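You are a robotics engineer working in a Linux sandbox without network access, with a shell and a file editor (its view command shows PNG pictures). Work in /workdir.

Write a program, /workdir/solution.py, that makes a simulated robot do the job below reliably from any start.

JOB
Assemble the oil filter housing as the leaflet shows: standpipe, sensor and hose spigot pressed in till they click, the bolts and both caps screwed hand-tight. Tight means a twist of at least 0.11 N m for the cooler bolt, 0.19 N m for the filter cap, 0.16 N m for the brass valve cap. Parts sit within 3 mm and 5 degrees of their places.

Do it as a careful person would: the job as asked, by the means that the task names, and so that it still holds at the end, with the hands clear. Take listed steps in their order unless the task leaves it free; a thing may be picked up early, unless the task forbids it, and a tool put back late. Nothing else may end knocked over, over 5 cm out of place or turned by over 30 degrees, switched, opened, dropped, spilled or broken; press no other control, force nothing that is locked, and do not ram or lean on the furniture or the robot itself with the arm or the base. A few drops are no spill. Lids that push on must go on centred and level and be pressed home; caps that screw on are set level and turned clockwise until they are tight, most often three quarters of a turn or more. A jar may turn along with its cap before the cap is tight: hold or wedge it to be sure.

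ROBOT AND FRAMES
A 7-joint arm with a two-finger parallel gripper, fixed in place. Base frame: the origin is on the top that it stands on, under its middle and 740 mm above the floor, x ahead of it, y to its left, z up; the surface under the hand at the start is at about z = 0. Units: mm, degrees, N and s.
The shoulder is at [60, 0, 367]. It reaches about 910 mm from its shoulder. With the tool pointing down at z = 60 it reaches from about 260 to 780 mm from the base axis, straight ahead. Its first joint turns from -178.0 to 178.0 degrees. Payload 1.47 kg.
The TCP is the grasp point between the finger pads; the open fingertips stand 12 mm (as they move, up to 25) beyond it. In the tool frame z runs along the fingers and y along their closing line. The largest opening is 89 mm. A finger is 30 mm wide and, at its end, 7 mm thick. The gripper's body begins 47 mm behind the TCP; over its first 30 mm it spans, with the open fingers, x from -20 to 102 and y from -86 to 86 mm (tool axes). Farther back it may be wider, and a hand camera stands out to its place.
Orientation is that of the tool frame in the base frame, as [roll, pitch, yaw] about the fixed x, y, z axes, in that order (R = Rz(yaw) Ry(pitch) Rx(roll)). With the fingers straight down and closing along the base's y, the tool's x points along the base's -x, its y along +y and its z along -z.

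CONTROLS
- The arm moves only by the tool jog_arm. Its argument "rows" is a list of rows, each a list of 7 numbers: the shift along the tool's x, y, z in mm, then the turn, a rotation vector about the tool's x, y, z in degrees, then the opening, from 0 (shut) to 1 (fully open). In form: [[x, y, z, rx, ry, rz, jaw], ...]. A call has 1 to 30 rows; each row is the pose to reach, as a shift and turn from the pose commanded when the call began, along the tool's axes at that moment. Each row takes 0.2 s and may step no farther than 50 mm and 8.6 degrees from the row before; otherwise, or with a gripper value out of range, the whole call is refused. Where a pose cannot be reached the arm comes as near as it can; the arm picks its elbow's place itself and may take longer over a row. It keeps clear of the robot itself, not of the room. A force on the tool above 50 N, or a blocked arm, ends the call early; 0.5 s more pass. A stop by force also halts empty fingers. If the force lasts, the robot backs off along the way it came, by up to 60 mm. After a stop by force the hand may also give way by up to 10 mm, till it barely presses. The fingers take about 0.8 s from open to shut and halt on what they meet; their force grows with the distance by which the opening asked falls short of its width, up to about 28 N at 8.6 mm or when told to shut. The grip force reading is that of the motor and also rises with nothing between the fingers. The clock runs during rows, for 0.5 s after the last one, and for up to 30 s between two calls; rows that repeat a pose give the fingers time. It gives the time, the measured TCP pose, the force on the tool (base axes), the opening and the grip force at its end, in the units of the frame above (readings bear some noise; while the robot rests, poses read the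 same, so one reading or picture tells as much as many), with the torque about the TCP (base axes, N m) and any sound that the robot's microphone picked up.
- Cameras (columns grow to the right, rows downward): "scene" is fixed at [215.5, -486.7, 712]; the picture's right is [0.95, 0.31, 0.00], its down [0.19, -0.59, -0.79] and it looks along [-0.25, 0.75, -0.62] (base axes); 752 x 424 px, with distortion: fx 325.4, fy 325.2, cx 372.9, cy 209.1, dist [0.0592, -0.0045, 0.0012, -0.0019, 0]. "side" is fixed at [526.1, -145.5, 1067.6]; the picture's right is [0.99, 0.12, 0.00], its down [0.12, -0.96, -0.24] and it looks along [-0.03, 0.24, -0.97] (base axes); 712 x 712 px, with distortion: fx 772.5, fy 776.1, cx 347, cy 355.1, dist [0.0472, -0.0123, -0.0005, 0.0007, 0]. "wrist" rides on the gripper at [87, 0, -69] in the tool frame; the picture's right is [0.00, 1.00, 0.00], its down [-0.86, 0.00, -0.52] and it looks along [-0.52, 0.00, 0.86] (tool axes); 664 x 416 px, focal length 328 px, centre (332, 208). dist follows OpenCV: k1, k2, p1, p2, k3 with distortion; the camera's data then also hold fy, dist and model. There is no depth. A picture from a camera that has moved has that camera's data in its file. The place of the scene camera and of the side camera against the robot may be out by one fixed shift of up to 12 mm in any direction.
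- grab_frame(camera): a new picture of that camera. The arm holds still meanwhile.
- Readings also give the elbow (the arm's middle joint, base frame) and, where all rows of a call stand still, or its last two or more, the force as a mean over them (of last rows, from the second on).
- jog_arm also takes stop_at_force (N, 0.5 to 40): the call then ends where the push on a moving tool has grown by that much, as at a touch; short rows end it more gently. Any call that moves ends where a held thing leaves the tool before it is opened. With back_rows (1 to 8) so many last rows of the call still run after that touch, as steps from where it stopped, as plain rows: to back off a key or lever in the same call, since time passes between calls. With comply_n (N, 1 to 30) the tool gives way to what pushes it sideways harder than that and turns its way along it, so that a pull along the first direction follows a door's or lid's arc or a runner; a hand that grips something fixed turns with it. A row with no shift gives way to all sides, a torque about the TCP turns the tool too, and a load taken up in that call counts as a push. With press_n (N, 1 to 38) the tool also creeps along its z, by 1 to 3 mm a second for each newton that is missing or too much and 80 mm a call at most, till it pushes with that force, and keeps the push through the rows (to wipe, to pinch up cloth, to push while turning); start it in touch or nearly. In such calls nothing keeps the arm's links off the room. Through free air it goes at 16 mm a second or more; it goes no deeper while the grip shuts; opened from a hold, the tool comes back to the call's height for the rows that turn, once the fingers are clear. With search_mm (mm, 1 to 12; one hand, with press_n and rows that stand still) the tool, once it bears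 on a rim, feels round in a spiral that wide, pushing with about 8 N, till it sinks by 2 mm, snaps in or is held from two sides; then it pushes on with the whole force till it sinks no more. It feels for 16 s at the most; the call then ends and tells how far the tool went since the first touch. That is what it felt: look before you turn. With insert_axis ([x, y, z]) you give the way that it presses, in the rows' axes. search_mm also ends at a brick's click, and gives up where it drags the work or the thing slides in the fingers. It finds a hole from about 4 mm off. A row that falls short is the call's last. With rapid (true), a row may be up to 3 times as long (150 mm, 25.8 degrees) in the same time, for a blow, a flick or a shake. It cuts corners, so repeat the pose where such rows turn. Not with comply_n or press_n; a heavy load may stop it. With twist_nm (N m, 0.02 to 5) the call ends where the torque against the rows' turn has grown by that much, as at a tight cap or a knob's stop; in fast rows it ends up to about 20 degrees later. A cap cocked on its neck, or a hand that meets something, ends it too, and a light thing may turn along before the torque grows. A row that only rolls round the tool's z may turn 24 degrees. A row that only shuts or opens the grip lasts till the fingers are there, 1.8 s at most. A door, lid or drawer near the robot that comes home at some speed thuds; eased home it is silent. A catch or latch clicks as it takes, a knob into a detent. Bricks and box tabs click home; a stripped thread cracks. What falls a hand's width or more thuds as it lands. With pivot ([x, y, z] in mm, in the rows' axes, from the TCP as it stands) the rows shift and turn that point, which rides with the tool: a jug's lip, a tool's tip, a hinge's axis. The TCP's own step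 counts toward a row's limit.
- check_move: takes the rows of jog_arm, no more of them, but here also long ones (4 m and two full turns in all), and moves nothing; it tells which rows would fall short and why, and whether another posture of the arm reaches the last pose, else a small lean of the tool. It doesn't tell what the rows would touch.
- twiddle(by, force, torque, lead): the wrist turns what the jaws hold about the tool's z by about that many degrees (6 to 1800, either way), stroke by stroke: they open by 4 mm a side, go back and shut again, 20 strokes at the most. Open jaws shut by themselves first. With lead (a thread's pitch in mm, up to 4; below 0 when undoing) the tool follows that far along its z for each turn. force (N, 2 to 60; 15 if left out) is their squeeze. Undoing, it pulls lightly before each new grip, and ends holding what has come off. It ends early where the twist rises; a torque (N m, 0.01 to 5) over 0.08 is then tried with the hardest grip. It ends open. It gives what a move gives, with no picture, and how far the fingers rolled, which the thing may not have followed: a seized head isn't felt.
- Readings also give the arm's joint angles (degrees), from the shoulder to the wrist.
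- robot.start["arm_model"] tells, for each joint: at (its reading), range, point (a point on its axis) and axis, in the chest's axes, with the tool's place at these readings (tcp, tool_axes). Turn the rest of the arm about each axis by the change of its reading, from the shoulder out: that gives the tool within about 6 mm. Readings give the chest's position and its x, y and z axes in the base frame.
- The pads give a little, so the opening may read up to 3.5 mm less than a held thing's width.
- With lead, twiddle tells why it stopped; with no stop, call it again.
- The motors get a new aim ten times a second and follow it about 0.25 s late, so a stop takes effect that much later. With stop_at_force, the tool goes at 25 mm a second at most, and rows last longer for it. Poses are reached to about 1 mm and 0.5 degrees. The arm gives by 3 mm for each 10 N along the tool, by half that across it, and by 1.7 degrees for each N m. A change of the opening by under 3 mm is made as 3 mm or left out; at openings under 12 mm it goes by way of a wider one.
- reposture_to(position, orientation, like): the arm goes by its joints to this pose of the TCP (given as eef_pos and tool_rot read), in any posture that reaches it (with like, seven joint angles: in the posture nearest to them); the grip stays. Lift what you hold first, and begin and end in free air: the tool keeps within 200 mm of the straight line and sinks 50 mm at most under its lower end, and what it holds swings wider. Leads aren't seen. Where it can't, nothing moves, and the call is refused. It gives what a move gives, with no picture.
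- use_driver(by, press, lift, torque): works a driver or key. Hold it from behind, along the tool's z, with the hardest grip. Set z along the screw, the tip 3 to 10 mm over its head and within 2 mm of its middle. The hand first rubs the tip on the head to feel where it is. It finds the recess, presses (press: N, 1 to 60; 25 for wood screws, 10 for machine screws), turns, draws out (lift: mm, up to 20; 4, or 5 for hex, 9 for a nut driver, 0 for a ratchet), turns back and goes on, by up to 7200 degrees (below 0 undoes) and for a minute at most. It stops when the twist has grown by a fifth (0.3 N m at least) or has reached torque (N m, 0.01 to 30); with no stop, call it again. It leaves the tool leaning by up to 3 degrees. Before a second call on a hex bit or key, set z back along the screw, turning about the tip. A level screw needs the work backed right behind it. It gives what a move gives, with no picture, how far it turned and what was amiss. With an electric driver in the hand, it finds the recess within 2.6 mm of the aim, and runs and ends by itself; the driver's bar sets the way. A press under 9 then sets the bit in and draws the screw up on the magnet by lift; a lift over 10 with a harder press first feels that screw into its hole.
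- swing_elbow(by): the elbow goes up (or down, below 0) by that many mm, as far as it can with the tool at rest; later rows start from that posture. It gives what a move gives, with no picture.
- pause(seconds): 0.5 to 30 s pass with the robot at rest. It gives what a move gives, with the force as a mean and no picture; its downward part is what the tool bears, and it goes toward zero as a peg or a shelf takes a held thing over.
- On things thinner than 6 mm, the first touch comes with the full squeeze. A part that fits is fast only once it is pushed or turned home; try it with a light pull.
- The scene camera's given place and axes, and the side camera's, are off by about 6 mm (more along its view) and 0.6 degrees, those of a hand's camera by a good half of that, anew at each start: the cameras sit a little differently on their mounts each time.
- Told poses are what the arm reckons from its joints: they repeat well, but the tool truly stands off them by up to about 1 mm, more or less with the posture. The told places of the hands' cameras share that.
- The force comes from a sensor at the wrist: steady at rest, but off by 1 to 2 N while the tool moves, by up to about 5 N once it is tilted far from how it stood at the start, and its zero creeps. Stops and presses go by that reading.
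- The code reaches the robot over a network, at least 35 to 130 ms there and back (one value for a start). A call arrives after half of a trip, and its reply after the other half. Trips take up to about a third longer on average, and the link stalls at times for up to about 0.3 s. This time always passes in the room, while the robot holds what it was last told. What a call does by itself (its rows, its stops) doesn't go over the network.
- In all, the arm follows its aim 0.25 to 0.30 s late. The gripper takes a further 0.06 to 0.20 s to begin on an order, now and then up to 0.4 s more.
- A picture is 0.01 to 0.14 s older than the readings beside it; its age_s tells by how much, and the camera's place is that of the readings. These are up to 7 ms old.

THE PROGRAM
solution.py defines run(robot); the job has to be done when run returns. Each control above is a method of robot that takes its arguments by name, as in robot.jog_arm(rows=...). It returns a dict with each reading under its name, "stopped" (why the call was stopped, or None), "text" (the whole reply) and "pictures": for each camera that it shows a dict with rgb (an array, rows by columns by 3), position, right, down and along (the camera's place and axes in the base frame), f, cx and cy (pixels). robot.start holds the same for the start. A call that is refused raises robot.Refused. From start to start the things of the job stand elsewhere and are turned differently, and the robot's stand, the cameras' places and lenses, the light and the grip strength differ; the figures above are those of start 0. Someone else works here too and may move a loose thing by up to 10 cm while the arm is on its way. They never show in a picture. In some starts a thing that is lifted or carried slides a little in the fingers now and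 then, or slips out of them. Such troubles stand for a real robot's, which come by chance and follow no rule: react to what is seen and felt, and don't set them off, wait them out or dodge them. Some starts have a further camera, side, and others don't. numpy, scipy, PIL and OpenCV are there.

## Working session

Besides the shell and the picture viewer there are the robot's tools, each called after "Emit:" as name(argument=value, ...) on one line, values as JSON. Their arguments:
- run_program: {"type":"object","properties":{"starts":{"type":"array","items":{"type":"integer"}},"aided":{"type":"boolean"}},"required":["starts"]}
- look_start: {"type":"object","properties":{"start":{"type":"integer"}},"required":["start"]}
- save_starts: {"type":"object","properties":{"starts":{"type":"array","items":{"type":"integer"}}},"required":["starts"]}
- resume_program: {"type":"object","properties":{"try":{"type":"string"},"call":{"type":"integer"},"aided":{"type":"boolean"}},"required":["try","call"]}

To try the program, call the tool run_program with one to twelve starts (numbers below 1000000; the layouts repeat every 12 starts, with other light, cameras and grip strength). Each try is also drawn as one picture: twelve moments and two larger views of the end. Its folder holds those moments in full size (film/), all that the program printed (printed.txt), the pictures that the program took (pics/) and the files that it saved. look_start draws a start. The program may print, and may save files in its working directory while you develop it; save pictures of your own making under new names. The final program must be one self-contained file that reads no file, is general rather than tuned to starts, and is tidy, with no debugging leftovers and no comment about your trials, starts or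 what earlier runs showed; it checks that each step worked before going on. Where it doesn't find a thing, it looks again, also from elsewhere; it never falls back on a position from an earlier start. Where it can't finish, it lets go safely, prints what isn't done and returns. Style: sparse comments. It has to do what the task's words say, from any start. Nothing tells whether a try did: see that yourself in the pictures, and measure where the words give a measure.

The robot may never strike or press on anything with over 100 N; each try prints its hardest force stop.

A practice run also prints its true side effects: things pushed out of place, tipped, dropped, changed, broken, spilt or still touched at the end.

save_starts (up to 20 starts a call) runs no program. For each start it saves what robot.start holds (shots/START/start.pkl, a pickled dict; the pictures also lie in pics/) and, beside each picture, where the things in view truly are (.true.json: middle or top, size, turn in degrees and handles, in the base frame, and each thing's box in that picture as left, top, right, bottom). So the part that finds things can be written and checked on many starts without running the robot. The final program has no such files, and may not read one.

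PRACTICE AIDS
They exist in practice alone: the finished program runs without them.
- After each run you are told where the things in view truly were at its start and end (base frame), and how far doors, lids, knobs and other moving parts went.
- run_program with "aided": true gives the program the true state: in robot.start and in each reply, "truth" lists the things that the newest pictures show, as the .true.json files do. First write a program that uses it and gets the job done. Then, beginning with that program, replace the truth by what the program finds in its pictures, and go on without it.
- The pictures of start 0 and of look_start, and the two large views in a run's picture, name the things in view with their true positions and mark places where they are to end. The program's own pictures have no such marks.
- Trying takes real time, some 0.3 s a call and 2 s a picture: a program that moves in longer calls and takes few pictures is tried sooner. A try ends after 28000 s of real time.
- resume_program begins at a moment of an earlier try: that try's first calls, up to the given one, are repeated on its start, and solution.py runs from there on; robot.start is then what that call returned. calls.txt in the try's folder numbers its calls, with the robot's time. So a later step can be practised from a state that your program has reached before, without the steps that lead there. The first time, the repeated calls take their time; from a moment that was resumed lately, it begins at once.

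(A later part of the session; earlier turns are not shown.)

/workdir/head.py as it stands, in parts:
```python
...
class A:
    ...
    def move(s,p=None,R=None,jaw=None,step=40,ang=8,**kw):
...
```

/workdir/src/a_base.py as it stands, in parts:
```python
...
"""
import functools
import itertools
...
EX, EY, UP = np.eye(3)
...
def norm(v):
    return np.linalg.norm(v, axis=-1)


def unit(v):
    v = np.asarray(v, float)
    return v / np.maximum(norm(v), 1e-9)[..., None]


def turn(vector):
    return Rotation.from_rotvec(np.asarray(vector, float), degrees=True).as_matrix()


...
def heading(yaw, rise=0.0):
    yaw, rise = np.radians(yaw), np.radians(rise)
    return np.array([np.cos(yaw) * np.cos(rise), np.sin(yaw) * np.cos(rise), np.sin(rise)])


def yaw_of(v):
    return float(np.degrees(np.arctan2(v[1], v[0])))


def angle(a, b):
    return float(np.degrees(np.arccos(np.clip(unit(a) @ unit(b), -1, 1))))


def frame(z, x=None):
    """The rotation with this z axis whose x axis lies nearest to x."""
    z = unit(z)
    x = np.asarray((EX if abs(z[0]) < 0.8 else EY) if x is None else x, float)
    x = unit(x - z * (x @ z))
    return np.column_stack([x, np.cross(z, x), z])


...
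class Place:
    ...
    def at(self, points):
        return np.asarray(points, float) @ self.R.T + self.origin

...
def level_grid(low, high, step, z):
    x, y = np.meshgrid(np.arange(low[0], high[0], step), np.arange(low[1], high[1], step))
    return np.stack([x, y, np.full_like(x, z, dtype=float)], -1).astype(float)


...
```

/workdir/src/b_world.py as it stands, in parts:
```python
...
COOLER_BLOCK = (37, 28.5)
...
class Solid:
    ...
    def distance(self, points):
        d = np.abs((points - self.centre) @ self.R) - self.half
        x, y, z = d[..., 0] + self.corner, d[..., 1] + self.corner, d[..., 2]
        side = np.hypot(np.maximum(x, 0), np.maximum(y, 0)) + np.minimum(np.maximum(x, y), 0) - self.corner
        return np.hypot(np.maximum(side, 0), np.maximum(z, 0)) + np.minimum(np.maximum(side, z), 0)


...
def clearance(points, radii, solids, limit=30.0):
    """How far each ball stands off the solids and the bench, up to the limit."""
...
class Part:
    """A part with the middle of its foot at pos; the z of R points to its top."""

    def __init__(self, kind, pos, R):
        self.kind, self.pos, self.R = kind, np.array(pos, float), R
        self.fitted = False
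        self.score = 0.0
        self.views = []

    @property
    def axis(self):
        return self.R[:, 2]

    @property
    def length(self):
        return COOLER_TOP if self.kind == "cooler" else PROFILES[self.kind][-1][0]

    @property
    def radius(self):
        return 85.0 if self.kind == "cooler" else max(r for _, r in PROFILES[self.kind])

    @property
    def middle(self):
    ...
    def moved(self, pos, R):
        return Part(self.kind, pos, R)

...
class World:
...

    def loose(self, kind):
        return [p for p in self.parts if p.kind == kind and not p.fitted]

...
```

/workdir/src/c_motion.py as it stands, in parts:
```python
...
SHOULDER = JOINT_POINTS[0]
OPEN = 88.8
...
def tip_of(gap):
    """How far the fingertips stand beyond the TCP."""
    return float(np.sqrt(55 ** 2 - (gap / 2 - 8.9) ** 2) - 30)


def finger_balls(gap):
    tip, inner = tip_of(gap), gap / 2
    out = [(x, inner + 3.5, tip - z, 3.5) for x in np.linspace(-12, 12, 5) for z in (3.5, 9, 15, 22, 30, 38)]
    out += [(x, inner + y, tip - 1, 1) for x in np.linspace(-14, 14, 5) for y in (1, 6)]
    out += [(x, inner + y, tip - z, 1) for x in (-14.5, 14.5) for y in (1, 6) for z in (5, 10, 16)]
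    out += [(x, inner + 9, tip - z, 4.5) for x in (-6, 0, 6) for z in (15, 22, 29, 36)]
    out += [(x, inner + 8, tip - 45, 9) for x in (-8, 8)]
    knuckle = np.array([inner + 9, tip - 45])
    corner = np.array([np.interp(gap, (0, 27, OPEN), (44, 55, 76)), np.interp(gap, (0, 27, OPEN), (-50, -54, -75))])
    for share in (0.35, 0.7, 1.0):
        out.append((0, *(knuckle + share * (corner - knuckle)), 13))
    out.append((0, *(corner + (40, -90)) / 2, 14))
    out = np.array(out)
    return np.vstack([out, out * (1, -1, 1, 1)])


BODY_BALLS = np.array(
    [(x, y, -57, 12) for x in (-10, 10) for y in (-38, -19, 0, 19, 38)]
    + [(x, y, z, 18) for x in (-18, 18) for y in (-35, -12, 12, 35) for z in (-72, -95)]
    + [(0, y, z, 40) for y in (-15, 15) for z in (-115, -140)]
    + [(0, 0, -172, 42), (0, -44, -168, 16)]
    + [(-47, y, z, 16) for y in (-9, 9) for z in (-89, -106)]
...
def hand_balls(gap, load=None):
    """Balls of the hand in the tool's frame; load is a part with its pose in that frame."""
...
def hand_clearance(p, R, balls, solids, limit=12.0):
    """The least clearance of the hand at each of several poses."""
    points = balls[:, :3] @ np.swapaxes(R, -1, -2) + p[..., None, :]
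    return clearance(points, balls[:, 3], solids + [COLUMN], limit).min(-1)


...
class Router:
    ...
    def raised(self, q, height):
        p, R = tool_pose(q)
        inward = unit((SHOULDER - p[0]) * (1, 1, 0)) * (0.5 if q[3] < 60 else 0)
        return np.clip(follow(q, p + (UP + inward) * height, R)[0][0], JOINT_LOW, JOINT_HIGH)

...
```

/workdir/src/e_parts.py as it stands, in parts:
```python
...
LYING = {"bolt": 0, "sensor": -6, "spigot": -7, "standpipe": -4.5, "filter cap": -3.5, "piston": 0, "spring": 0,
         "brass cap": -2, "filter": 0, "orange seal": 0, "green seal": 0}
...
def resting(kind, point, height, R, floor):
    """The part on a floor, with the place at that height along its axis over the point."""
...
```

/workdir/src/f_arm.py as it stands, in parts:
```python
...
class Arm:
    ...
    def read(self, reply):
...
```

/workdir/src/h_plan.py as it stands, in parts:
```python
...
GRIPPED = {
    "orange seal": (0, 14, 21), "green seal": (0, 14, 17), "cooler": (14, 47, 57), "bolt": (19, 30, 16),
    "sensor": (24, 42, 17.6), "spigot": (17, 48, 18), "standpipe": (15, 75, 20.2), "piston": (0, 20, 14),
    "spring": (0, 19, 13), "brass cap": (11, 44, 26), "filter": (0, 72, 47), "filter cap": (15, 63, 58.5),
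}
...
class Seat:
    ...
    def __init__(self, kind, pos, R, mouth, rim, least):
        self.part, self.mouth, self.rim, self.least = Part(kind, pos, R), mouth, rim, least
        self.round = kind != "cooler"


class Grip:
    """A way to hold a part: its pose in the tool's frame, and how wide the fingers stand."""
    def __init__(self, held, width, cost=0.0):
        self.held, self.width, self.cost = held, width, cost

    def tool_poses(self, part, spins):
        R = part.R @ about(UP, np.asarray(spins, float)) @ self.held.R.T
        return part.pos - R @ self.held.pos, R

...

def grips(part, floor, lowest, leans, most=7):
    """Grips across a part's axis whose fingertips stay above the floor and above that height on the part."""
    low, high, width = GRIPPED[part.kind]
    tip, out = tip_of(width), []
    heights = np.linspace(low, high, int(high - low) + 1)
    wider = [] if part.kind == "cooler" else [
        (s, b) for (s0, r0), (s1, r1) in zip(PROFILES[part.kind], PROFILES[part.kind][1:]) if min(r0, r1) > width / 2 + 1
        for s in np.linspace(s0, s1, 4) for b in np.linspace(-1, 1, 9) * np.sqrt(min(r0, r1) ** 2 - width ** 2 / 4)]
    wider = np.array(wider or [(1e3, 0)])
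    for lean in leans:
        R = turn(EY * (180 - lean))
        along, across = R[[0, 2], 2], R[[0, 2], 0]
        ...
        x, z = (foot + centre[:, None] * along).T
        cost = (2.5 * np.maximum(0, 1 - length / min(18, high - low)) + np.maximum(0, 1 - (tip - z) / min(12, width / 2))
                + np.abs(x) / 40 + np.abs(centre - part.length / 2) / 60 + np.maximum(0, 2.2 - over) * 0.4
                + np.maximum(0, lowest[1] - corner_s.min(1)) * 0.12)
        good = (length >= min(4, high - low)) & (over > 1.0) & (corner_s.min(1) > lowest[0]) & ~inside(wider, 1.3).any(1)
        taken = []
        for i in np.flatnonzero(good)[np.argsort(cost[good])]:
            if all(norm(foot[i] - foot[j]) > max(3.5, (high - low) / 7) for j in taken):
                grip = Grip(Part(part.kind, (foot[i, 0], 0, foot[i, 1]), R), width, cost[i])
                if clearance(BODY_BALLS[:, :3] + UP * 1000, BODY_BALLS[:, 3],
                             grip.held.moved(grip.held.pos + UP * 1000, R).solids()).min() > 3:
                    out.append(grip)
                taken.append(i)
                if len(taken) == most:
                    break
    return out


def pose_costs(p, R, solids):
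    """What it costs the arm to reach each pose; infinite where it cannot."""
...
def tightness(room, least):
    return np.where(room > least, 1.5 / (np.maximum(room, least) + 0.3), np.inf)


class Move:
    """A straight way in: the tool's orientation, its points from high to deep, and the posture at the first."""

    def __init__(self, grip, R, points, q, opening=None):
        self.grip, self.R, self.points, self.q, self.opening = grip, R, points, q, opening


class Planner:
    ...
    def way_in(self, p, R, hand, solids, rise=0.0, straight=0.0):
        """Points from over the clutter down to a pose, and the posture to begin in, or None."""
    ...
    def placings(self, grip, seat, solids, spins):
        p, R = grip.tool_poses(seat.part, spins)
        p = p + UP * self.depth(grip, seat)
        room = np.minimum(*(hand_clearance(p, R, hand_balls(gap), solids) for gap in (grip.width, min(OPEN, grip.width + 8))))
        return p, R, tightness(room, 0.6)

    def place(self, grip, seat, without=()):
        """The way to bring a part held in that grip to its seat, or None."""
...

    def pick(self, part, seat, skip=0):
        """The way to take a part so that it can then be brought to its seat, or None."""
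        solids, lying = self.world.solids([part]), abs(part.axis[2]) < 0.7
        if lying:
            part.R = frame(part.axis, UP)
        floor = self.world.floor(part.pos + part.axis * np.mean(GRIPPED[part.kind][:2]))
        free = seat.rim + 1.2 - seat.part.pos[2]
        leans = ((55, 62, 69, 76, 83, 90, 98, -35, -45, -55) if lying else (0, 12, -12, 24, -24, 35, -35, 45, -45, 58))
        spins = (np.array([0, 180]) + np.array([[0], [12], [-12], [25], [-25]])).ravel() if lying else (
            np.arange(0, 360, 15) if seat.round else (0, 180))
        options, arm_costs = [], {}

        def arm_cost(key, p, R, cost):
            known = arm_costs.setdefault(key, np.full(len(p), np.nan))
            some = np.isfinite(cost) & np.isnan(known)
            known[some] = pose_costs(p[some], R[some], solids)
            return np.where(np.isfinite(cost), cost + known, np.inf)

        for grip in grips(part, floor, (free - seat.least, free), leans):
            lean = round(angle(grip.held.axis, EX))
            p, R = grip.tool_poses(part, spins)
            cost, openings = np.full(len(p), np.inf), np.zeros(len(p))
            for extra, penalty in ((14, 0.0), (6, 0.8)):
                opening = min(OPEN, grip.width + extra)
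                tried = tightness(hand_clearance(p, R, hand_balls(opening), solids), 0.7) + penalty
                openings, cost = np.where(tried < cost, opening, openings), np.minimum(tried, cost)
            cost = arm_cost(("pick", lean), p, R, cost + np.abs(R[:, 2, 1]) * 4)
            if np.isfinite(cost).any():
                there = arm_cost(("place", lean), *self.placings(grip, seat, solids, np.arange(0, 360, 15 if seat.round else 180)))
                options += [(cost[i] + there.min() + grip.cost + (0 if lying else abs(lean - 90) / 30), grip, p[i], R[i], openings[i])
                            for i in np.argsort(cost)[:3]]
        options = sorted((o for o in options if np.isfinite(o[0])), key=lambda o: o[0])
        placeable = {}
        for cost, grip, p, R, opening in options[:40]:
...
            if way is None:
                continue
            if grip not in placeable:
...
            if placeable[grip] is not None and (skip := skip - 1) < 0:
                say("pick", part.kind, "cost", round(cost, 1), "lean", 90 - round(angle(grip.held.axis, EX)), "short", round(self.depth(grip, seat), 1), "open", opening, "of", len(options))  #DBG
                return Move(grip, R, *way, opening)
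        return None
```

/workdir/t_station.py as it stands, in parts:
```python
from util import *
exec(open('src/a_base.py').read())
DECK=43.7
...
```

```bash
cd /workdir && python3 - <<'E'
s=open('src/h_plan.py').read()
# second cooler family
s=s.replace('''def grips(part, floor, lowest, leans, most=7):
    """Grips across a part's axis whose fingertips stay above the floor and above that height on the part."""
    low, high, width = GRIPPED[part.kind]
''','''def grips(part, floor, lowest, leans, lengthwise=False, most=7):
    """Grips across a part's axis whose fingertips stay above the floor and above that height on the part."""
    low, high, width = GRIPPED[part.kind]
    width = 2 * COOLER_BLOCK[0] if lengthwise else width
''')
s=s.replace('''foot[i, 1]), R), width, cost[i])
                if clearance(BODY_BALLS[:, :3] + UP * 1000, BODY_BALLS[:, 3],
                             grip.held.moved(grip.held.pos + UP * 1000, R).solids()).min() > 3:
''','''foot[i, 1]), R @ turn(UP * 90 * lengthwise)), width, cost[i] + lengthwise)
                if min((s.distance(BODY_BALLS[:, :3]) - BODY_BALLS[:, 3]).min() for s in grip.held.solids()) > 3:
''')
a=s.index("    def pick(self")
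s=s[:a]+'''    def pick(self, part, seat, skip=0):
        """The way to take a part so that it can then be brought to its seat, or None."""
        solids, lying = self.world.solids([part]), part.lying
        if lying:
            part.R = frame(part.axis, UP)
        floor = self.world.floor(part.pos + part.axis * np.mean(GRIPPED[part.kind][:2]))
        free = seat.rim + 1.2 - seat.part.pos[2]
        leans = (55, 62, 69, 76, 83, 90, 98, -45, -55) if lying else (0, 12, -12, 24, -24, 35, -35, 45, -45, 58)
        spins = (0, 12, -12, 180, 192, 168) if lying else np.arange(0, 360, 15 if seat.round else 180)
        choice = grips(part, floor, (free - seat.least, free), leans)
        if not seat.round:
            choice += grips(part, floor, (free - seat.least, free), leans, True)
        options, arm_costs = [], {}

        def arm_cost(key, p, R, cost):
            known = arm_costs.setdefault(key, np.full(len(p), np.nan))
            some = np.isfinite(cost) & np.isnan(known)
            known[some] = pose_costs(p[some], R[some], solids)
            return np.where(np.isfinite(cost), cost + known, np.inf)

        for grip in choice:
            lean = 90 - round(angle(grip.held.axis, EX)) if grip.held.axis[2] < 0.01 else 98
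            key = (lean, grip.width) if seat.round else grip
            p, R = grip.tool_poses(part, spins)
            cost, openings = opening_costs(p, R, grip.width, solids)
            cost = arm_cost(("pick", key), p, R, cost + np.abs(R[:, 2, 1]) * 4)
            if np.isfinite(cost).any():
                there = arm_cost(("place", key), *self.placings(grip, seat, solids, np.arange(0, 360, 15 if seat.round else 180)))
                cost += there.min() + grip.cost + (0 if lying else abs(lean) / 30)
                options += [(cost[i], grip, p[i], R[i], openings[i]) for i in np.argsort(cost)[:3] if np.isfinite(cost[i])]
        placeable = {}
        for cost, grip, p, R, opening in sorted(options, key=lambda o: o[0])[:40]:
            way = self.way_in(p, R, hand_balls(opening, grip.held), solids, 0, 8) if placeable.get(grip, True) else None
            if way is not None and grip not in placeable:
                placeable[grip] = self.place(grip, seat, [part])
            if way is not None and placeable[grip] and (skip := skip - 1) < 0:
                return Move(grip, R, *way, opening, cost)
        return None

    def snatches(self, part):
        """Ways to take a part merely to move it: across its axis or by its ends, best first."""
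        solids = self.world.solids([part])
        low, high, width = GRIPPED[part.kind]
        level = unit(part.axis * (1, 1, 0)) if part.lying else part.R[:, 0]
        ways = [(np.cross(UP, level), part.pos + part.axis * s, width, 0.0) for s in np.linspace(low + 3, high - 3, 3)]
        if not part.lying:
            ways = [(heading(yaw_of(level) + a), c, w, k) for _, c, w, k in ways for a in (range(0, 180, 30) if part.kind != "cooler" else (90,))]
        elif part.length < OPEN - 4:
            ways.append((level, part.middle, part.length + 1.5, 0.6))
        options = []
        for closing, centre, width, penalty in ways:
            poses = []
            for side, tilt, roll, skew in itertools.product((1, -1), (0, 15, -15, 28, -28, 40, -40), (0, 12, -12, 24, -24), (0, 14, -14)):
                R = turn(UP * skew) @ frame(-UP, np.cross(UP, closing) * side) @ turn(EY * tilt) @ turn(EX * roll)
                for x, depth in itertools.product((0, 7, -7, 12, -12), np.array([2.5, 4.5, 7, 11]) * max(1, min(width, 2 * part.radius) / 24)):
                    poses.append((centre - R @ (x, 0, tip_of(width) - depth), R, penalty + abs(tilt) / 50 + abs(roll) / 15
                                  + abs(skew) / 10 + (abs(x) / 12) ** 2 + 5 / depth))
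            p, R, cost = (np.array(a) for a in zip(*poses))
            corners = np.array([(x, y, tip_of(width)) for x in (-15, 15) for y in (-width / 2 - 9, width / 2 + 9)])
            keep = np.flatnonzero((R[:, 2] @ corners.T).min(1) + p[:, 2] > self.world.floor(centre) * (not part.lying) + 0.7)
            keep = keep[np.argsort(cost[keep])]
            for some in np.array_split(keep, max(1, len(keep) // 400)):
                tight, openings = opening_costs(p[some], R[some], width, solids, part.solids())
                total = cost[some] + tight
                free = np.isfinite(total)
                total[free] += pose_costs(p[some][free], R[some][free], solids)
                options += [(c, width, p[i], R[i], o) for c, i, o in zip(total, some, openings) if np.isfinite(c)]
                if np.isfinite(total).sum() > 25:
                    break
        for cost, width, p, R, opening in sorted(options, key=lambda o: o[0])[:60]:
            grip = Grip(Part(part.kind, R.T @ (part.pos - p), R.T @ part.R), width)
            way = self.way_in(p, R, hand_balls(opening, grip.held), solids, 0, 8)
            if way is not None:
                yield Move(grip, R, *way, opening, cost)

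    def free_spots(self, part):
        """Clear places on the bench within easy reach, best first."""
        world = self.world
        spots = world.housing.at(level_grid((-330, -235), (401, 150), 24, 12).reshape(-1, 3))
        room = np.min([s.distance(spots) for s in world.solids([part])], 0) - part.length / 2
        cost = (((norm((spots - SHOULDER)[:, :2]) - 430) / 170) ** 2 + 70 / np.maximum(room, 1)
                + norm(spots - world.housing.origin) / 500)
        taken = []
        for i in np.argsort(cost)[:(room > 35).sum()]:
            if room[i] > 35 and all(norm(spots[i] - t) > 90 for t in taken):
                taken.append(spots[i])
        return [spot * (1, 1, 0) for spot in taken[:4]]

    def lay_down(self, part, move, seats):
        """The way to put a part down where it can be taken well for one of the seats, or None."""
        solids, best = self.world.solids([part]), (np.inf, None)
        balls = part.balls()
        sink = ((balls[:, :3] @ part.R[2]) - balls[:, 3]).min() + part.pos[2]
        for spot in self.free_spots(part):
            for yaw in range(0, 360, 40):
                T = turn(UP * yaw)
                laid = part.moved(spot + T @ (part.pos - part.middle * (1, 1, 0)) - UP * sink, T @ part.R)
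                R = T @ move.R
                p = laid.pos - R @ move.grip.held.pos + UP
                hand = hand_balls(min(OPEN, move.grip.width + 16))
                p[2] += max(0.0, 1.2 - (p[2] + (hand[:, :3] @ R[2] - hand[:, 3]).min()))
                way = self.way_in(p, R, hand_balls(min(OPEN, move.grip.width + 16), move.grip.held), solids, 0, 8)
                if way is None:
                    continue
                if part.lying:
                    laid = resting(part.kind, laid.middle, part.length / 2, frame(heading(yaw_of(laid.axis), LYING[part.kind]), UP), 0)
                planner = Planner(self.arm, self.world.instead(part, laid))
                cost = min((m.cost for m in (planner.pick(laid, seat) for seat in seats) if m), default=99.0)
                if cost < best[0]:
                    best = (cost, Move(move.grip, R, *way, None, cost))
            if best[0] < 7:
                break
        return best[1]
'''
s=s.replace('''    def __init__(self, grip, R, points, q, opening=None):
        self.grip, self.R, self.points, self.q, self.opening = grip, R, points, q, opening
''','''    def __init__(self, grip, R, points, q, opening=None, cost=0.0):
        self.grip, self.R, self.points, self.q, self.opening, self.cost = grip, R, points, q, opening, cost
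''')
s=s.replace('''class Move:''','''def opening_costs(p, R, width, solids, own=()):
    """How tight it is for the open hand at each pose, and the opening to come in with."""
    cost, openings = np.full(len(p), np.inf), np.zeros(len(p))
    for extra, penalty in ((14, 0.0), (6, 0.8)) + ((24, 0.2),) * bool(own):
        opening = min(OPEN, width + extra)
        tried = tightness(hand_clearance(p, R, hand_balls(opening), solids), 0.7) + penalty
        if own:
            tried += tightness(hand_clearance(p + UP * 500, R, finger_balls(opening), [s.raised(500) for s in own]), 1.2)
        openings, cost = np.where(tried < cost, opening, openings), np.minimum(tried, cost)
    return cost, openings


class Move:''')
s=s.replace('''            tried += tightness(hand_clearance(p + UP * 500, R, finger_balls(opening), [s.raised(500) for s in own]), 1.2)
''','''            balls = finger_balls(opening)
            points = balls[:, :3] @ np.swapaxes(R, 1, 2) + p[:, None]
            tried += tightness(np.min([s.distance(points) - balls[:, 3] for s in own], (0, 2)), 1.2)
''')
open('src/h_plan.py','w').write(s)
s=open('src/b_world.py').read()
s=s.replace('''    @property
    def length(self):''','''    @property
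    def lying(self):
        return abs(self.axis[2]) < 0.7

    @property
    def length(self):''')
s=s.replace('''    def loose(self, kind):''','''    def instead(self, part, other):
        """A copy in which another part takes the place of this one."""
        world = copy.copy(self)
        world.parts = [other if p is part else p for p in self.parts]
        return world

    def loose(self, kind):''')
open('src/b_world.py','w').write(s)
s=open('src/a_base.py').read()
s=s.replace("import functools","import copy\nimport functools")
open('src/a_base.py','w').write(s)
s=open('src/c_motion.py').read()
s=s.replace("def finger_balls(gap):","@functools.lru_cache(maxsize=256)\ndef finger_balls(gap):")
open('src/c_motion.py','w').write(s)
E
sed -i 's/abs(part.axis\[2\]) < 0.7/part.lying/' src/g_find.py src/j_job.py; python3 build.py x_find.py
```

```text
2020 lines
```

Emit:
run_program(starts=[24,25,26,27,28,29,30,31,32,33,34,35], aided=true)

```text
start 24: the program ran to its end; ended at 157 s after 75 calls; force stops 0; side effects: none; picture: runs/012_start24/film.png
truly, at the start (base frame, mm): large orange seal middle [649.0, 110.0, 33.0], turned 8.0 degrees; small green seal middle [756.0, 125.0, 33.0], turned 8.0 degrees; small green seal middle [809.0, 133.0, 33.0], turned 8.0 degrees; large orange seal middle [703.0, 118.0, 33.0], turned 8.0 degrees; new oil cooler middle [436.0, -46.0, 24.0], turned -153.0 degrees; oil filter middle [257.0, 327.0, 36.0], turned -23.0 degrees; valve piston middle [635.0, 213.0, 35.0], turned 8.0 degrees; valve spring middle [795.0, 236.0, 31.0], turned 8.0 degrees; cooler bolt middle [603.0, 10.0, 9.0], turned 128.0 degrees; cooler bolt middle [736.0, 36.0, 9.0], turned 68.0 degrees; cooler bolt middle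 [417.0, 267.0, 9.0], turned -37.0 degrees; cooler bolt middle [652.0, 353.0, 9.0], turned -141.0 degrees; white standpipe middle [353.0, 300.0, 13.0], turned 8.0 degrees; filter cap middle [179.0, 198.0, 31.0], turned 58.0 degrees; brass valve cap middle [734.0, 280.0, 48.0], turned 8.0 degrees; oil pressure sensor middle [588.0, 204.0, 11.0], turned 115.0 degrees
truly, at the end (base frame, mm): large orange seal middle [649.0, 110.0, 33.0], turned 8.0 degrees; small green seal middle [756.0, 125.0, 33.0], turned 8.0 degrees; small green seal middle [809.0, 133.0, 33.0], turned 8.0 degrees; large orange seal middle [703.0, 118.0, 33.0], turned 8.0 degrees; new oil cooler middle [436.0, -46.0, 24.0], turned -153.0 degrees; oil filter middle [257.0, 327.0, 36.0], turned -23.0 degrees; valve piston middle [635.0, 213.0, 35.0], turned 8.0 degrees; valve spring middle [795.0, 236.0, 31.0], turned 8.0 degrees; cooler bolt middle [603.0, 10.0, 9.0], turned 128.0 degrees; cooler bolt middle [736.0, 36.0, 9.0], turned 68.0 degrees; cooler bolt middle [417.0, 267.0, 9.0], turned -37.0 degrees; cooler bolt middle [652.0, 353.0, 9.0], turned -141.0 degrees; white standpipe middle [353.0, 300.0, 13.0], turned 8.0 degrees; filter cap middle [179.0, 198.0, 31.0], turned 58.0 degrees; brass valve cap middle [734.0, 280.0, 48.0], turned 8.0 degrees; oil pressure sensor middle [588.0, 204.0, 11.0], turned 115.0 degrees
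leaflet score 0.7
[19] calibration [-3.46  2.26  2.12 -0.23  0.15 -0.16 -3.5  -1.8  -0.24  0.05] 5 0.26 0.13
[19] calibration [-3.5   2.19  2.12 -0.25  0.16 -0.17 -0.    0.   -0.23  0.02] 5 0.26 0.13
[22] station [455.14 185.15   0.  ] 0.18129504763039056 rack 1.0
[22] found cooler 0.96 2 [437.4  -45.67  24.09]
[22] found standpipe 0.93 4 [352.33 299.72  12.3 ]
[22] found brass cap 0.8 2 [734.66 280.51  47.87]
[22] found sensor 0.84 5 [589.42 205.42  11.45]
[22] found orange seal 0.89 4 [649.66 110.94  34.1 ]
[22] found orange seal 0.9 4 [703.06 118.63  34.31]
[22] found green seal 0.89 1 [810.08 133.41  32.96]
[22] found green seal 0.91 3 [756.53 125.99  33.64]
[22] found piston 0.91 5 [634.64 213.88  34.93]
[22] found bolt 0.89 5 [416.55 267.9    7.62]
[22] found bolt 0.86 2 [604.41  10.46   8.33]
[22] found bolt 0.94 1 [736.76  36.03   7.98]
[22] found bolt 0.93 2 [651.83 353.27   8.63]
[27] examined spigot 0.87 0.88 [817.64 332.79  11.48]
[27] found spring 0.85 2 [795.34 235.7   28.67]
[33] examined filter 0.79 0.94 [256.75 326.73  35.63]
[74] examined filter cap 0.76 0.77 [179.33 198.25  29.8 ]
[74] ok True [] views 26 cpu 56
[75] [('cooler', 1), ('standpipe', 1), ('brass cap', 1), ('sensor', 2), ('orange seal', 2), ('orange seal', 1), ('green seal', 1), ('green seal', 1), ('piston', 1), ('bolt', 2), ('bolt', 2), ('bolt', 1), ('bolt', 0), ('spring', 2), ('filter', 1), ('filter cap', 1)]

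start 25: the program did not end by itself; ended at 62 s after 24 calls; force stops 0; side effects: none; picture: runs/012_start25/film.png
truly, at the start (base frame, mm): large orange seal middle [262.0, -505.0, 33.0], turned -90.0 degrees; small green seal middle [263.0, -613.0, 33.0], turned -90.0 degrees; small green seal middle [263.0, -667.0, 33.0], turned -90.0 degrees; large orange seal middle [262.0, -559.0, 33.0], turned -90.0 degrees; new oil cooler middle [178.0, -9.0, 24.0], turned -92.0 degrees; oil filter middle [385.0, -47.0, 36.0], turned -147.0 degrees; valve piston middle [366.0, -504.0, 35.0], turned -90.0 degrees; valve spring middle [367.0, -666.0, 31.0], turned -90.0 degrees; cooler bolt middle [39.0, -682.0, 9.0], turned -70.0 degrees; cooler bolt middle [189.0, -669.0, 9.0], turned -54.0 degrees; cooler bolt middle [89.0, -437.0, 9.0], turned 44.0 degrees; cooler bolt middle [378.0, -397.0, 9.0], turned -79.0 degrees; white standpipe middle [128.0, -344.0, 13.0], turned -20.0 degrees; filter cap middle [558.0, -82.0, 31.0], turned 180.0 degrees; brass valve cap middle [419.0, -612.0, 48.0], turned -90.0 degrees; oil pressure sensor middle [403.0, -317.0, 11.0], turned 81.0 degrees
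truly, at the end (base frame, mm): large orange seal middle [262.0, -505.0, 33.0], turned -90.0 degrees; small green seal middle [263.0, -613.0, 33.0], turned -90.0 degrees; small green seal middle [263.0, -667.0, 33.0], turned -90.0 degrees; large orange seal middle [262.0, -559.0, 33.0], turned -90.0 degrees; new oil cooler middle [178.0, -9.0, 24.0], turned -92.0 degrees; oil filter middle [385.0, -47.0, 36.0], turned -147.0 degrees; valve piston middle [366.0, -504.0, 35.0], turned -90.0 degrees; valve spring middle [367.0, -666.0, 31.0], turned -90.0 degrees; cooler bolt middle [39.0, -682.0, 9.0], turned -70.0 degrees; cooler bolt middle [189.0, -669.0, 9.0], turned -54.0 degrees; cooler bolt middle [89.0, -437.0, 9.0], turned 44.0 degrees; cooler bolt middle [378.0, -397.0, 9.0], turned -79.0 degrees; white standpipe middle [128.0, -344.0, 13.0], turned -20.0 degrees; filter cap middle [558.0, -82.0, 31.0], turned 180.0 degrees; brass valve cap middle [419.0, -612.0, 48.0], turned -90.0 degrees; oil pressure sensor middle [403.0, -317.0, 11.0], turned 81.0 degrees
leaflet score 0.73
[15] calibration [-2.53  5.24  3.8   0.02  0.1  -0.18  6.47 -0.35 -0.18  0.19] 5 0.25 0.15
[15] calibration [-2.57  5.29  3.8   0.03  0.12 -0.2   0.    0.01 -0.18  0.03] 5 0.25 0.15
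[18] station [ 285.37 -355.34    0.  ] -89.88664668908683 rack 1.0
[18] found standpipe 0.85 4 [ 128.43 -344.96   12.98]
[18] found sensor 0.83 5 [ 403.46 -316.86   11.23]
[18] found bolt 0.88 5 [ 378.83 -397.35    7.61]
[18] found filter 0.92 2 [385.28 -47.15  35.67]
[18] found orange seal 0.88 5 [ 262.42 -505.1    33.51]
[18] found orange seal 0.87 5 [ 262.98 -559.14   33.91]
[18] found piston 0.9 5 [ 366.22 -504.14   34.69]
[18] found spigot 0.87 3 [ 108.44 -328.15   11.35]
[18] found bolt 0.87 3 [  88.   -437.98    7.22]
[18] found bolt 0.85 2 [ 189.56 -670.54    9.13]
[18] found green seal 0.89 4 [ 263.07 -613.25   33.93]
[22] examined green seal 0.87 0.9 [ 263.13 -667.14   32.47]

start 26: the program ran to its end; ended at 62 s after 26 calls; force stops 0; side effects: none; picture: runs/012_start26/film.png
truly, at the start (base frame, mm): large orange seal middle [383.0, 203.0, 33.0], turned -180.0 degrees; small green seal middle [275.0, 203.0, 33.0], turned 180.0 degrees; small green seal middle [221.0, 203.0, 33.0], turned 180.0 degrees; large orange seal middle [329.0, 203.0, 33.0], turned -180.0 degrees; new oil cooler middle [864.0, 232.0, 24.0], turned -145.0 degrees; oil filter middle [839.0, -56.0, 36.0], turned 135.0 degrees; valve piston middle [383.0, 99.0, 35.0], turned 180.0 degrees; valve spring middle [221.0, 99.0, 31.0], turned 180.0 degrees; cooler bolt middle [401.0, 278.0, 9.0], turned 139.0 degrees; cooler bolt middle [277.0, 257.0, 9.0], turned -5.0 degrees; cooler bolt middle [514.0, 273.0, 9.0], turned 80.0 degrees; cooler bolt middle [409.0, -33.0, 9.0], turned 67.0 degrees; white standpipe middle [431.0, 109.0, 13.0], turned 153.0 degrees; filter cap middle [741.0, 2.0, 31.0], turned -9.0 degrees; brass valve cap middle [275.0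, 47.0, 48.0], turned -180.0 degrees; oil pressure sensor middle [622.0, -35.0, 11.0], turned -71.0 degrees
truly, at the end (base frame, mm): large orange seal middle [383.0, 203.0, 33.0], turned -180.0 degrees; small green seal middle [275.0, 203.0, 33.0], turned 180.0 degrees; small green seal middle [221.0, 203.0, 33.0], turned 180.0 degrees; large orange seal middle [329.0, 203.0, 33.0], turned -180.0 degrees; new oil cooler middle [864.0, 232.0, 24.0], turned -145.0 degrees; oil filter middle [839.0, -56.0, 36.0], turned 135.0 degrees; valve piston middle [383.0, 99.0, 35.0], turned 180.0 degrees; valve spring middle [221.0, 99.0, 31.0], turned 180.0 degrees; cooler bolt middle [401.0, 278.0, 9.0], turned 139.0 degrees; cooler bolt middle [277.0, 257.0, 9.0], turned -5.0 degrees; cooler bolt middle [514.0, 273.0, 9.0], turned 80.0 degrees; cooler bolt middle [409.0, -33.0, 9.0], turned 67.0 degrees; white standpipe middle [431.0, 109.0, 13.0], turned 153.0 degrees; filter cap middle [741.0, 2.0, 31.0], turned -9.0 degrees; brass valve cap middle [275.0, 47.0, 48.0], turned -180.0 degrees; oil pressure sensor middle [622.0, -35.0, 11.0], turned -71.0 degrees
leaflet score 0.65
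[16] calibration [ 3.33 -0.21 -1.62 -0.06  0.34 -0.34  4.28 -0.29 -0.35  0.4 ] 5 0.27 0.14
[16] calibration [ 3.29 -0.21 -1.62 -0.06  0.35 -0.35  0.   -0.   -0.35  0.01] 5 0.27 0.13
[18] station [544.47 115.65   0.  ] 180.32469716418686 rack 1.0
[18] found filter cap 0.87 3 [742.29   2.56  29.23]
[18] found standpipe 0.94 5 [430.56 108.54  12.74]
[18] found brass cap 0.82 2 [273.99  46.61  47.31]
[18] found sensor 0.87 4 [622.27 -33.65  10.83]
[18] found orange seal 0.88 4 [328.12 202.37  32.9 ]
[18] found orange seal 0.91 5 [381.64 202.98  32.82]
[18] found green seal 0.91 2 [273.3  202.62  33.46]
[18] found piston 0.92 4 [382.5   99.24  34.77]
[18] found bolt 0.92 4 [512.92 273.52   8.01]
[18] found bolt 0.89 4 [399.9  277.91   8.19]
[18] found bolt 0.82 3 [410.05 -32.17   9.39]
[18] found filter 0.93 0 [837.32 -52.63  36.12]
[18] found green seal 0.87 2 [219.59 202.57  34.1 ]
[18] found spigot 0.82 4 [311.22   7.08  10.59]
[18] found bolt 0.84 2 [274.64 257.68   7.47]
[22] examined spring 0.86 0.87 [220.61  99.24  28.77]
[25] found cooler 0.95 1 [862.63 233.11  23.42]
[25] ok True [] views 11 cpu 35
[26] [('filter cap', 2), ('standpipe', 1), ('brass cap', 1), ('sensor', 1), ('orange seal', 1), ('orange seal', 1), ('green seal', 2), ('piston', 1), ('bolt', 2), ('bolt', 1), ('bolt', 1), ('filter', 4), ('green seal', 2), ('bolt', 3), ('spring', 2), ('cooler', 2)]

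start 27: the program ran to its end; ended at 166 s after 86 calls; force stops 0; side effects: none; picture: runs/012_start27/film.png
truly, at the start (base frame, mm): large orange seal middle [505.0, -271.0, 33.0], turned -42.0 degrees; small green seal middle [585.0, -343.0, 33.0], turned -42.0 degrees; small green seal middle [625.0, -379.0, 33.0], turned -42.0 degrees; large orange seal middle [545.0, -307.0, 33.0], turned -42.0 degrees; new oil cooler middle [236.0, -126.0, 24.0], turned -45.0 degrees; oil filter middle [440.0, 8.0, 36.0], turned 48.0 degrees; valve piston middle [575.0, -194.0, 35.0], turned -42.0 degrees; valve spring middle [695.0, -302.0, 31.0], turned -42.0 degrees; cooler bolt middle [533.0, -437.0, 9.0], turned 108.0 degrees; cooler bolt middle [577.0, -61.0, 9.0], turned -25.0 degrees; cooler bolt middle [364.0, -323.0, 9.0], turned -131.0 degrees; cooler bolt middle [751.0, -388.0, 9.0], turned 4.0 degrees; white standpipe middle [755.0, -195.0, 13.0], turned -162.0 degrees; filter cap middle [222.0, 192.0, 31.0], turned -108.0 degrees; brass valve cap middle [690.0, -227.0, 48.0], turned -42.0 degrees; oil pressure sensor middle [512.0, -103.0, 19.0], turned 139.0 degrees
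truly, at the end (base frame, mm): large orange seal middle [505.0, -271.0, 33.0], turned -42.0 degrees; small green seal middle [585.0, -343.0, 33.0], turned -42.0 degrees; small green seal middle [625.0, -379.0, 33.0], turned -42.0 degrees; large orange seal middle [545.0, -307.0, 33.0], turned -42.0 degrees; new oil cooler middle [236.0, -126.0, 24.0], turned -45.0 degrees; oil filter middle [440.0, 8.0, 36.0], turned 48.0 degrees; valve piston middle [575.0, -194.0, 35.0], turned -42.0 degrees; valve spring middle [695.0, -302.0, 31.0], turned -42.0 degrees; cooler bolt middle [533.0, -437.0, 9.0], turned 108.0 degrees; cooler bolt middle [577.0, -61.0, 9.0], turned -25.0 degrees; cooler bolt middle [364.0, -323.0, 9.0], turned -131.0 degrees; cooler bolt middle [751.0, -388.0, 9.0], turned 4.0 degrees; white standpipe middle [755.0, -195.0, 13.0], turned -162.0 degrees; filter cap middle [222.0, 192.0, 31.0], turned -108.0 degrees; brass valve cap middle [690.0, -227.0, 48.0], turned -42.0 degrees; oil pressure sensor middle [512.0, -103.0, 19.0], turned 139.0 degrees
leaflet score 0.68
[17] calibration [-0.3   0.29  2.62 -0.13  0.5   0.37 -3.29 -0.29 -0.18 -0.33] 5 0.24 0.12
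[17] calibration [-0.28  0.29  2.63 -0.13  0.5   0.36 -0.    0.01 -0.17  0.01] 5 0.24 0.12
[19] station [ 452.4 -120.     0. ] -44.835772032400804 rack 1.0
[19] found brass cap 0.86 5 [ 690.02 -226.51   47.97]
[19] found sensor 0.83 5 [ 512.01 -103.27   18.74]
[19] found orange seal 0.92 5 [ 545.61 -306.23   33.11]
[19] found orange seal 0.91 5 [ 505.32 -270.37   32.97]
[19] found piston 0.92 5 [ 574.62 -192.91   34.56]
[19] found bolt 0.94 3 [ 364.6  -322.95    7.99]
[19] found bolt 0.86 4 [577.2  -60.4    8.43]
[19] found cooler 0.97 3 [ 234.94 -126.1    24.09]
[19] found green seal 0.93 3 [ 585.79 -342.46   33.02]
[19] found green seal 0.93 2 [ 625.99 -378.21   33.39]
[19] found spigot 0.87 5 [505.46 -38.41  11.21]
[25] examined bolt 0.87 0.86 [ 751.01 -387.1     8.02]
[25] found spring 0.88 3 [ 694.91 -301.66   29.63]
[25] found bolt 0.93 1 [ 535.03 -435.8     8.23]
[25] found standpipe 0.93 2 [ 754.82 -193.57   11.75]
[30] examined filter 0.77 0.67 [440.15   8.31  36.11]
[33] found filter cap 0.87 2 [220.23 191.83  31.16]
[85] ok True [] views 29 cpu 71
[86] [('brass cap', 0), ('sensor', 0), ('orange seal', 1), ('orange seal', 1), ('piston', 1), ('bolt', 1), ('bolt', 1), ('cooler', 1), ('green seal', 1), ('green seal', 1), ('bolt', 1), ('spring', 1), ('bolt', 2), ('standpipe', 2), ('filter cap', 2), ('filter', 0)]

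start 28: the program ran to its end; ended at 233 s after 102 calls; force stops 0; side effects: none; picture: runs/012_start28/film.png
truly, at the start (base frame, mm): large orange seal middle [596.0, 158.0, 33.0], turned -6.0 degrees; small green seal middle [703.0, 147.0, 33.0], turned -6.0 degrees; small green seal middle [757.0, 141.0, 33.0], turned -6.0 degrees; large orange seal middle [650.0, 153.0, 33.0], turned -6.0 degrees; new oil cooler middle [236.0, 376.0, 24.0], turned -12.0 degrees; oil filter middle [371.0, 359.0, 36.0], turned -16.0 degrees; valve piston middle [607.0, 262.0, 35.0], turned -6.0 degrees; valve spring middle [768.0, 244.0, 31.0], turned -6.0 degrees; cooler bolt middle [480.0, 293.0, 17.0], turned 145.0 degrees; cooler bolt middle [570.0, -13.0, 9.0], turned 88.0 degrees; cooler bolt middle [660.0, 441.0, 9.0], turned -30.0 degrees; cooler bolt middle [836.0, 230.0, 9.0], turned -107.0 degrees; white standpipe middle [608.0, 59.0, 13.0], turned 91.0 degrees; filter cap middle [297.0, 92.0, 31.0], turned 30.0 degrees; brass valve cap middle [720.0, 302.0, 48.0], turned -6.0 degrees; oil pressure sensor middle [442.0, 312.0, 11.0], turned 43.0 degrees
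truly, at the end (base frame, mm): large orange seal middle [596.0, 158.0, 33.0], turned -6.0 degrees; small green seal middle [703.0, 147.0, 33.0], turned -6.0 degrees; small green seal middle [757.0, 141.0, 33.0], turned -6.0 degrees; large orange seal middle [650.0, 153.0, 33.0], turned -6.0 degrees; new oil cooler middle [236.0, 376.0, 24.0], turned -12.0 degrees; oil filter middle [371.0, 359.0, 36.0], turned -16.0 degrees; valve piston middle [607.0, 262.0, 35.0], turned -6.0 degrees; valve spring middle [768.0, 244.0, 31.0], turned -6.0 degrees; cooler bolt middle [480.0, 293.0, 17.0], turned 145.0 degrees; cooler bolt middle [570.0, -13.0, 9.0], turned 88.0 degrees; cooler bolt middle [660.0, 441.0, 9.0], turned -30.0 degrees; cooler bolt middle [836.0, 230.0, 9.0], turned -107.0 degrees; white standpipe middle [608.0, 59.0, 13.0], turned 91.0 degrees; filter cap middle [297.0, 92.0, 31.0], turned 30.0 degrees; brass valve cap middle [720.0, 302.0, 48.0], turned -6.0 degrees; oil pressure sensor middle [442.0, 312.0, 11.0], turned 43.0 degrees
leaflet score 0.62
[18] calibration [  0.5    1.5  -11.96   0.17  -0.13   0.2    0.86  -1.2   -0.49  -0.27] 5 0.39 0.3
[18] calibration [ -0.88   0.95 -12.65   0.02   0.22  -0.19  -0.31   0.39  -0.31   0.53] 5 0.28 0.2
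[20] station [455.48 234.66   0.  ] 0.009302211267867233 rack 1.0
[20] found sensor 0.85 5 [442.67 311.95  11.15]
[20] found orange seal 0.88 5 [596.6  158.14  32.46]
[20] found orange seal 0.9 3 [650.39 152.46  32.23]
[20] found piston 0.92 5 [607.56 261.94  34.17]
[20] found cooler 0.89 2 [235.51 375.61  24.19]
[20] found spigot 0.86 3 [595.18 356.71  12.01]
[20] found filter cap 0.83 3 [297.36  91.44  29.44]
[20] found standpipe 0.84 3 [608.13  58.94  12.  ]
[20] found bolt 0.94 2 [570.48 -13.32   7.53]
[20] found green seal 0.92 2 [704.34 146.42  30.31]
[20] found green seal 0.91 1 [757.47 141.78  33.38]
[20] found bolt 0.9 2 [660.15 441.19   8.18]
[20] found brass cap 0.85 2 [720.15 301.89  48.78]
[26] examined bolt 0.84 0.86 [836.74 229.73   7.16]
[26] found spring 0.87 2 [768.39 244.14  29.3 ]
[31] examined filter 0.76 0.88 [371.03 358.94  36.26]
[41] examined bolt 0.71 0.63 [1100.5   215.44    8.06]
[49] examined bolt 0.65 0.27 [349.93 413.86   8.12]
[49] examined bolt 0.64 0.62 [1097.07  334.98    8.54]
[53] examined bolt 0.64 0.64 [316.04 281.98  13.42]
[57] examined bolt 0.64 0.0 [300.76 286.86  12.46]
[62] examined bolt 0.64 0.58 [310.66 131.98   8.27]
[67] examined bolt 0.64 0.52 [718.91 336.32   7.49]
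[72] examined bolt 0.64 0.6 [480.08 285.94  15.97]
[76] examined bolt 0.64 0.66 [501.7  286.55  17.52]
[80] examined bolt 0.63 0.0 [690.59 335.11   7.04]
[87] examined bolt 0.62 0.57 [516.06 285.45  16.64]
[92] examined bolt 0.62 0.6 [465.25 290.82  17.56]
[96] examined bolt 0.62 0.32 [358.86 395.68   8.59]
[101] examined bolt 0.77 0.77 [325.66 112.62   8.22]
[101] ok True [] views 40 cpu 87
[102] [('sensor', 1), ('orange seal', 1), ('orange seal', 1), ('piston', 1), ('cooler', 1), ('filter cap', 2), ('standpipe', 1), ('bolt', 2), ('green seal', 3), ('green seal', 1), ('bolt', 1), ('brass cap', 1), ('bolt', 2), ('spring', 2), ('filter', 0), ('bolt', 238)]

start 29: the program did not end by itself; ended at 52 s after 25 calls; force stops 0; side effects: none; picture: runs/012_start29/film.png
truly, at the start (base frame, mm): large orange seal middle [517.0, 197.0, 33.0], turned 0.0 degrees; small green seal middle [625.0, 197.0, 33.0], turned 0.0 degrees; small green seal middle [679.0, 197.0, 33.0], turned 0.0 degrees; large orange seal middle [571.0, 197.0, 33.0], turned 0.0 degrees; new oil cooler middle [-43.0, 356.0, 24.0], turned 145.0 degrees; oil filter middle [361.0, 421.0, 36.0], turned -143.0 degrees; valve piston middle [517.0, 301.0, 35.0], turned 0.0 degrees; valve spring middle [679.0, 301.0, 31.0], turned 0.0 degrees; cooler bolt middle [512.0, 134.0, 7.0], turned 81.0 degrees; cooler bolt middle [291.0, 129.0, 9.0], turned 172.0 degrees; cooler bolt middle [473.0, 415.0, 9.0], turned 97.0 degrees; cooler bolt middle [551.0, 426.0, 9.0], turned -143.0 degrees; white standpipe middle [498.0, 88.0, 13.0], turned -171.0 degrees; filter cap middle [223.0, 378.0, 31.0], turned 144.0 degrees; brass valve cap middle [625.0, 353.0, 48.0], turned 0.0 degrees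; oil pressure sensor middle [716.0, 148.0, 11.0], turned 83.0 degrees
truly, at the end (base frame, mm): large orange seal middle [517.0, 197.0, 33.0], turned 0.0 degrees; small green seal middle [625.0, 197.0, 33.0], turned 0.0 degrees; small green seal middle [679.0, 197.0, 33.0], turned 0.0 degrees; large orange seal middle [571.0, 197.0, 33.0], turned 0.0 degrees; new oil cooler middle [-43.0, 356.0, 24.0], turned 145.0 degrees; oil filter middle [361.0, 421.0, 36.0], turned -143.0 degrees; valve piston middle [517.0, 301.0, 35.0], turned 0.0 degrees; valve spring middle [679.0, 301.0, 31.0], turned 0.0 degrees; cooler bolt middle [512.0, 134.0, 7.0], turned 81.0 degrees; cooler bolt middle [291.0, 129.0, 9.0], turned 172.0 degrees; cooler bolt middle [473.0, 415.0, 9.0], turned 97.0 degrees; cooler bolt middle [551.0, 426.0, 9.0], turned -143.0 degrees; white standpipe middle [498.0, 88.0, 13.0], turned -171.0 degrees; filter cap middle [223.0, 378.0, 31.0], turned 144.0 degrees; brass valve cap middle [625.0, 353.0, 48.0], turned 0.0 degrees; oil pressure sensor middle [716.0, 148.0, 11.0], turned 83.0 degrees
leaflet score 0.66
[19] calibration [ 2.64  0.84 -3.04  0.03 -0.18 -0.2   1.58 -1.29  0.08  0.16] 5 0.26 0.15
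[19] calibration [ 2.65  0.84 -3.04  0.03 -0.18 -0.19  0.   -0.    0.08 -0.  ] 5 0.26 0.15
[21] station [355.34 284.66   0.  ] 0.03996724693719029 rack 1.0
[21] found standpipe 0.87 2 [497.63  87.52  12.79]
[21] found orange seal 0.92 5 [517.   197.01  33.32]
[21] found orange seal 0.91 4 [571.2  197.03  33.35]
[21] found green seal 0.92 3 [624.88 197.07  33.95]
[21] found green seal 0.92 1 [678.72 196.56  33.  ]
[21] found spigot 0.9 5 [396.68 132.15  11.39]
[21] found piston 0.92 5 [517.06 300.8   34.93]
[21] found bolt 0.88 4 [291.65 128.54   7.92]
[21] found bolt 0.91 2 [549.78 425.71   8.84]
[21] found bolt 0.88 4 [511.95 134.52   6.85]
[21] found filter cap 0.88 3 [223.23 377.67  30.61]
[21] found bolt 0.88 5 [472.46 415.07   8.87]
[25] examined spring 0.87 0.0 [678.31 300.52  28.19]

start 30: the program ran to its end; ended at 144 s after 68 calls; force stops 0; side effects: none; picture: runs/012_start30/film.png
truly, at the start (base frame, mm): large orange seal middle [470.0, -262.0, 33.0], turned -45.0 degrees; small green seal middle [546.0, -338.0, 33.0], turned -45.0 degrees; small green seal middle [584.0, -376.0, 33.0], turned -45.0 degrees; large orange seal middle [508.0, -300.0, 33.0], turned -45.0 degrees; new oil cooler middle [167.0, -145.0, 24.0], turned -152.0 degrees; oil filter middle [247.0, 110.0, 36.0], turned 81.0 degrees; valve piston middle [543.0, -188.0, 35.0], turned -45.0 degrees; valve spring middle [658.0, -303.0, 31.0], turned -45.0 degrees; cooler bolt middle [537.0, -41.0, 9.0], turned 169.0 degrees; cooler bolt middle [345.0, -266.0, 9.0], turned 8.0 degrees; cooler bolt middle [603.0, -65.0, 9.0], turned -45.0 degrees; cooler bolt middle [571.0, -498.0, 9.0], turned 166.0 degrees; white standpipe middle [402.0, -248.0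, 13.0], turned -76.0 degrees; filter cap middle [225.0, 330.0, 31.0], turned 97.0 degrees; brass valve cap middle [656.0, -228.0, 48.0], turned -45.0 degrees; oil pressure sensor middle [441.0, 53.0, 11.0], turned -59.0 degrees
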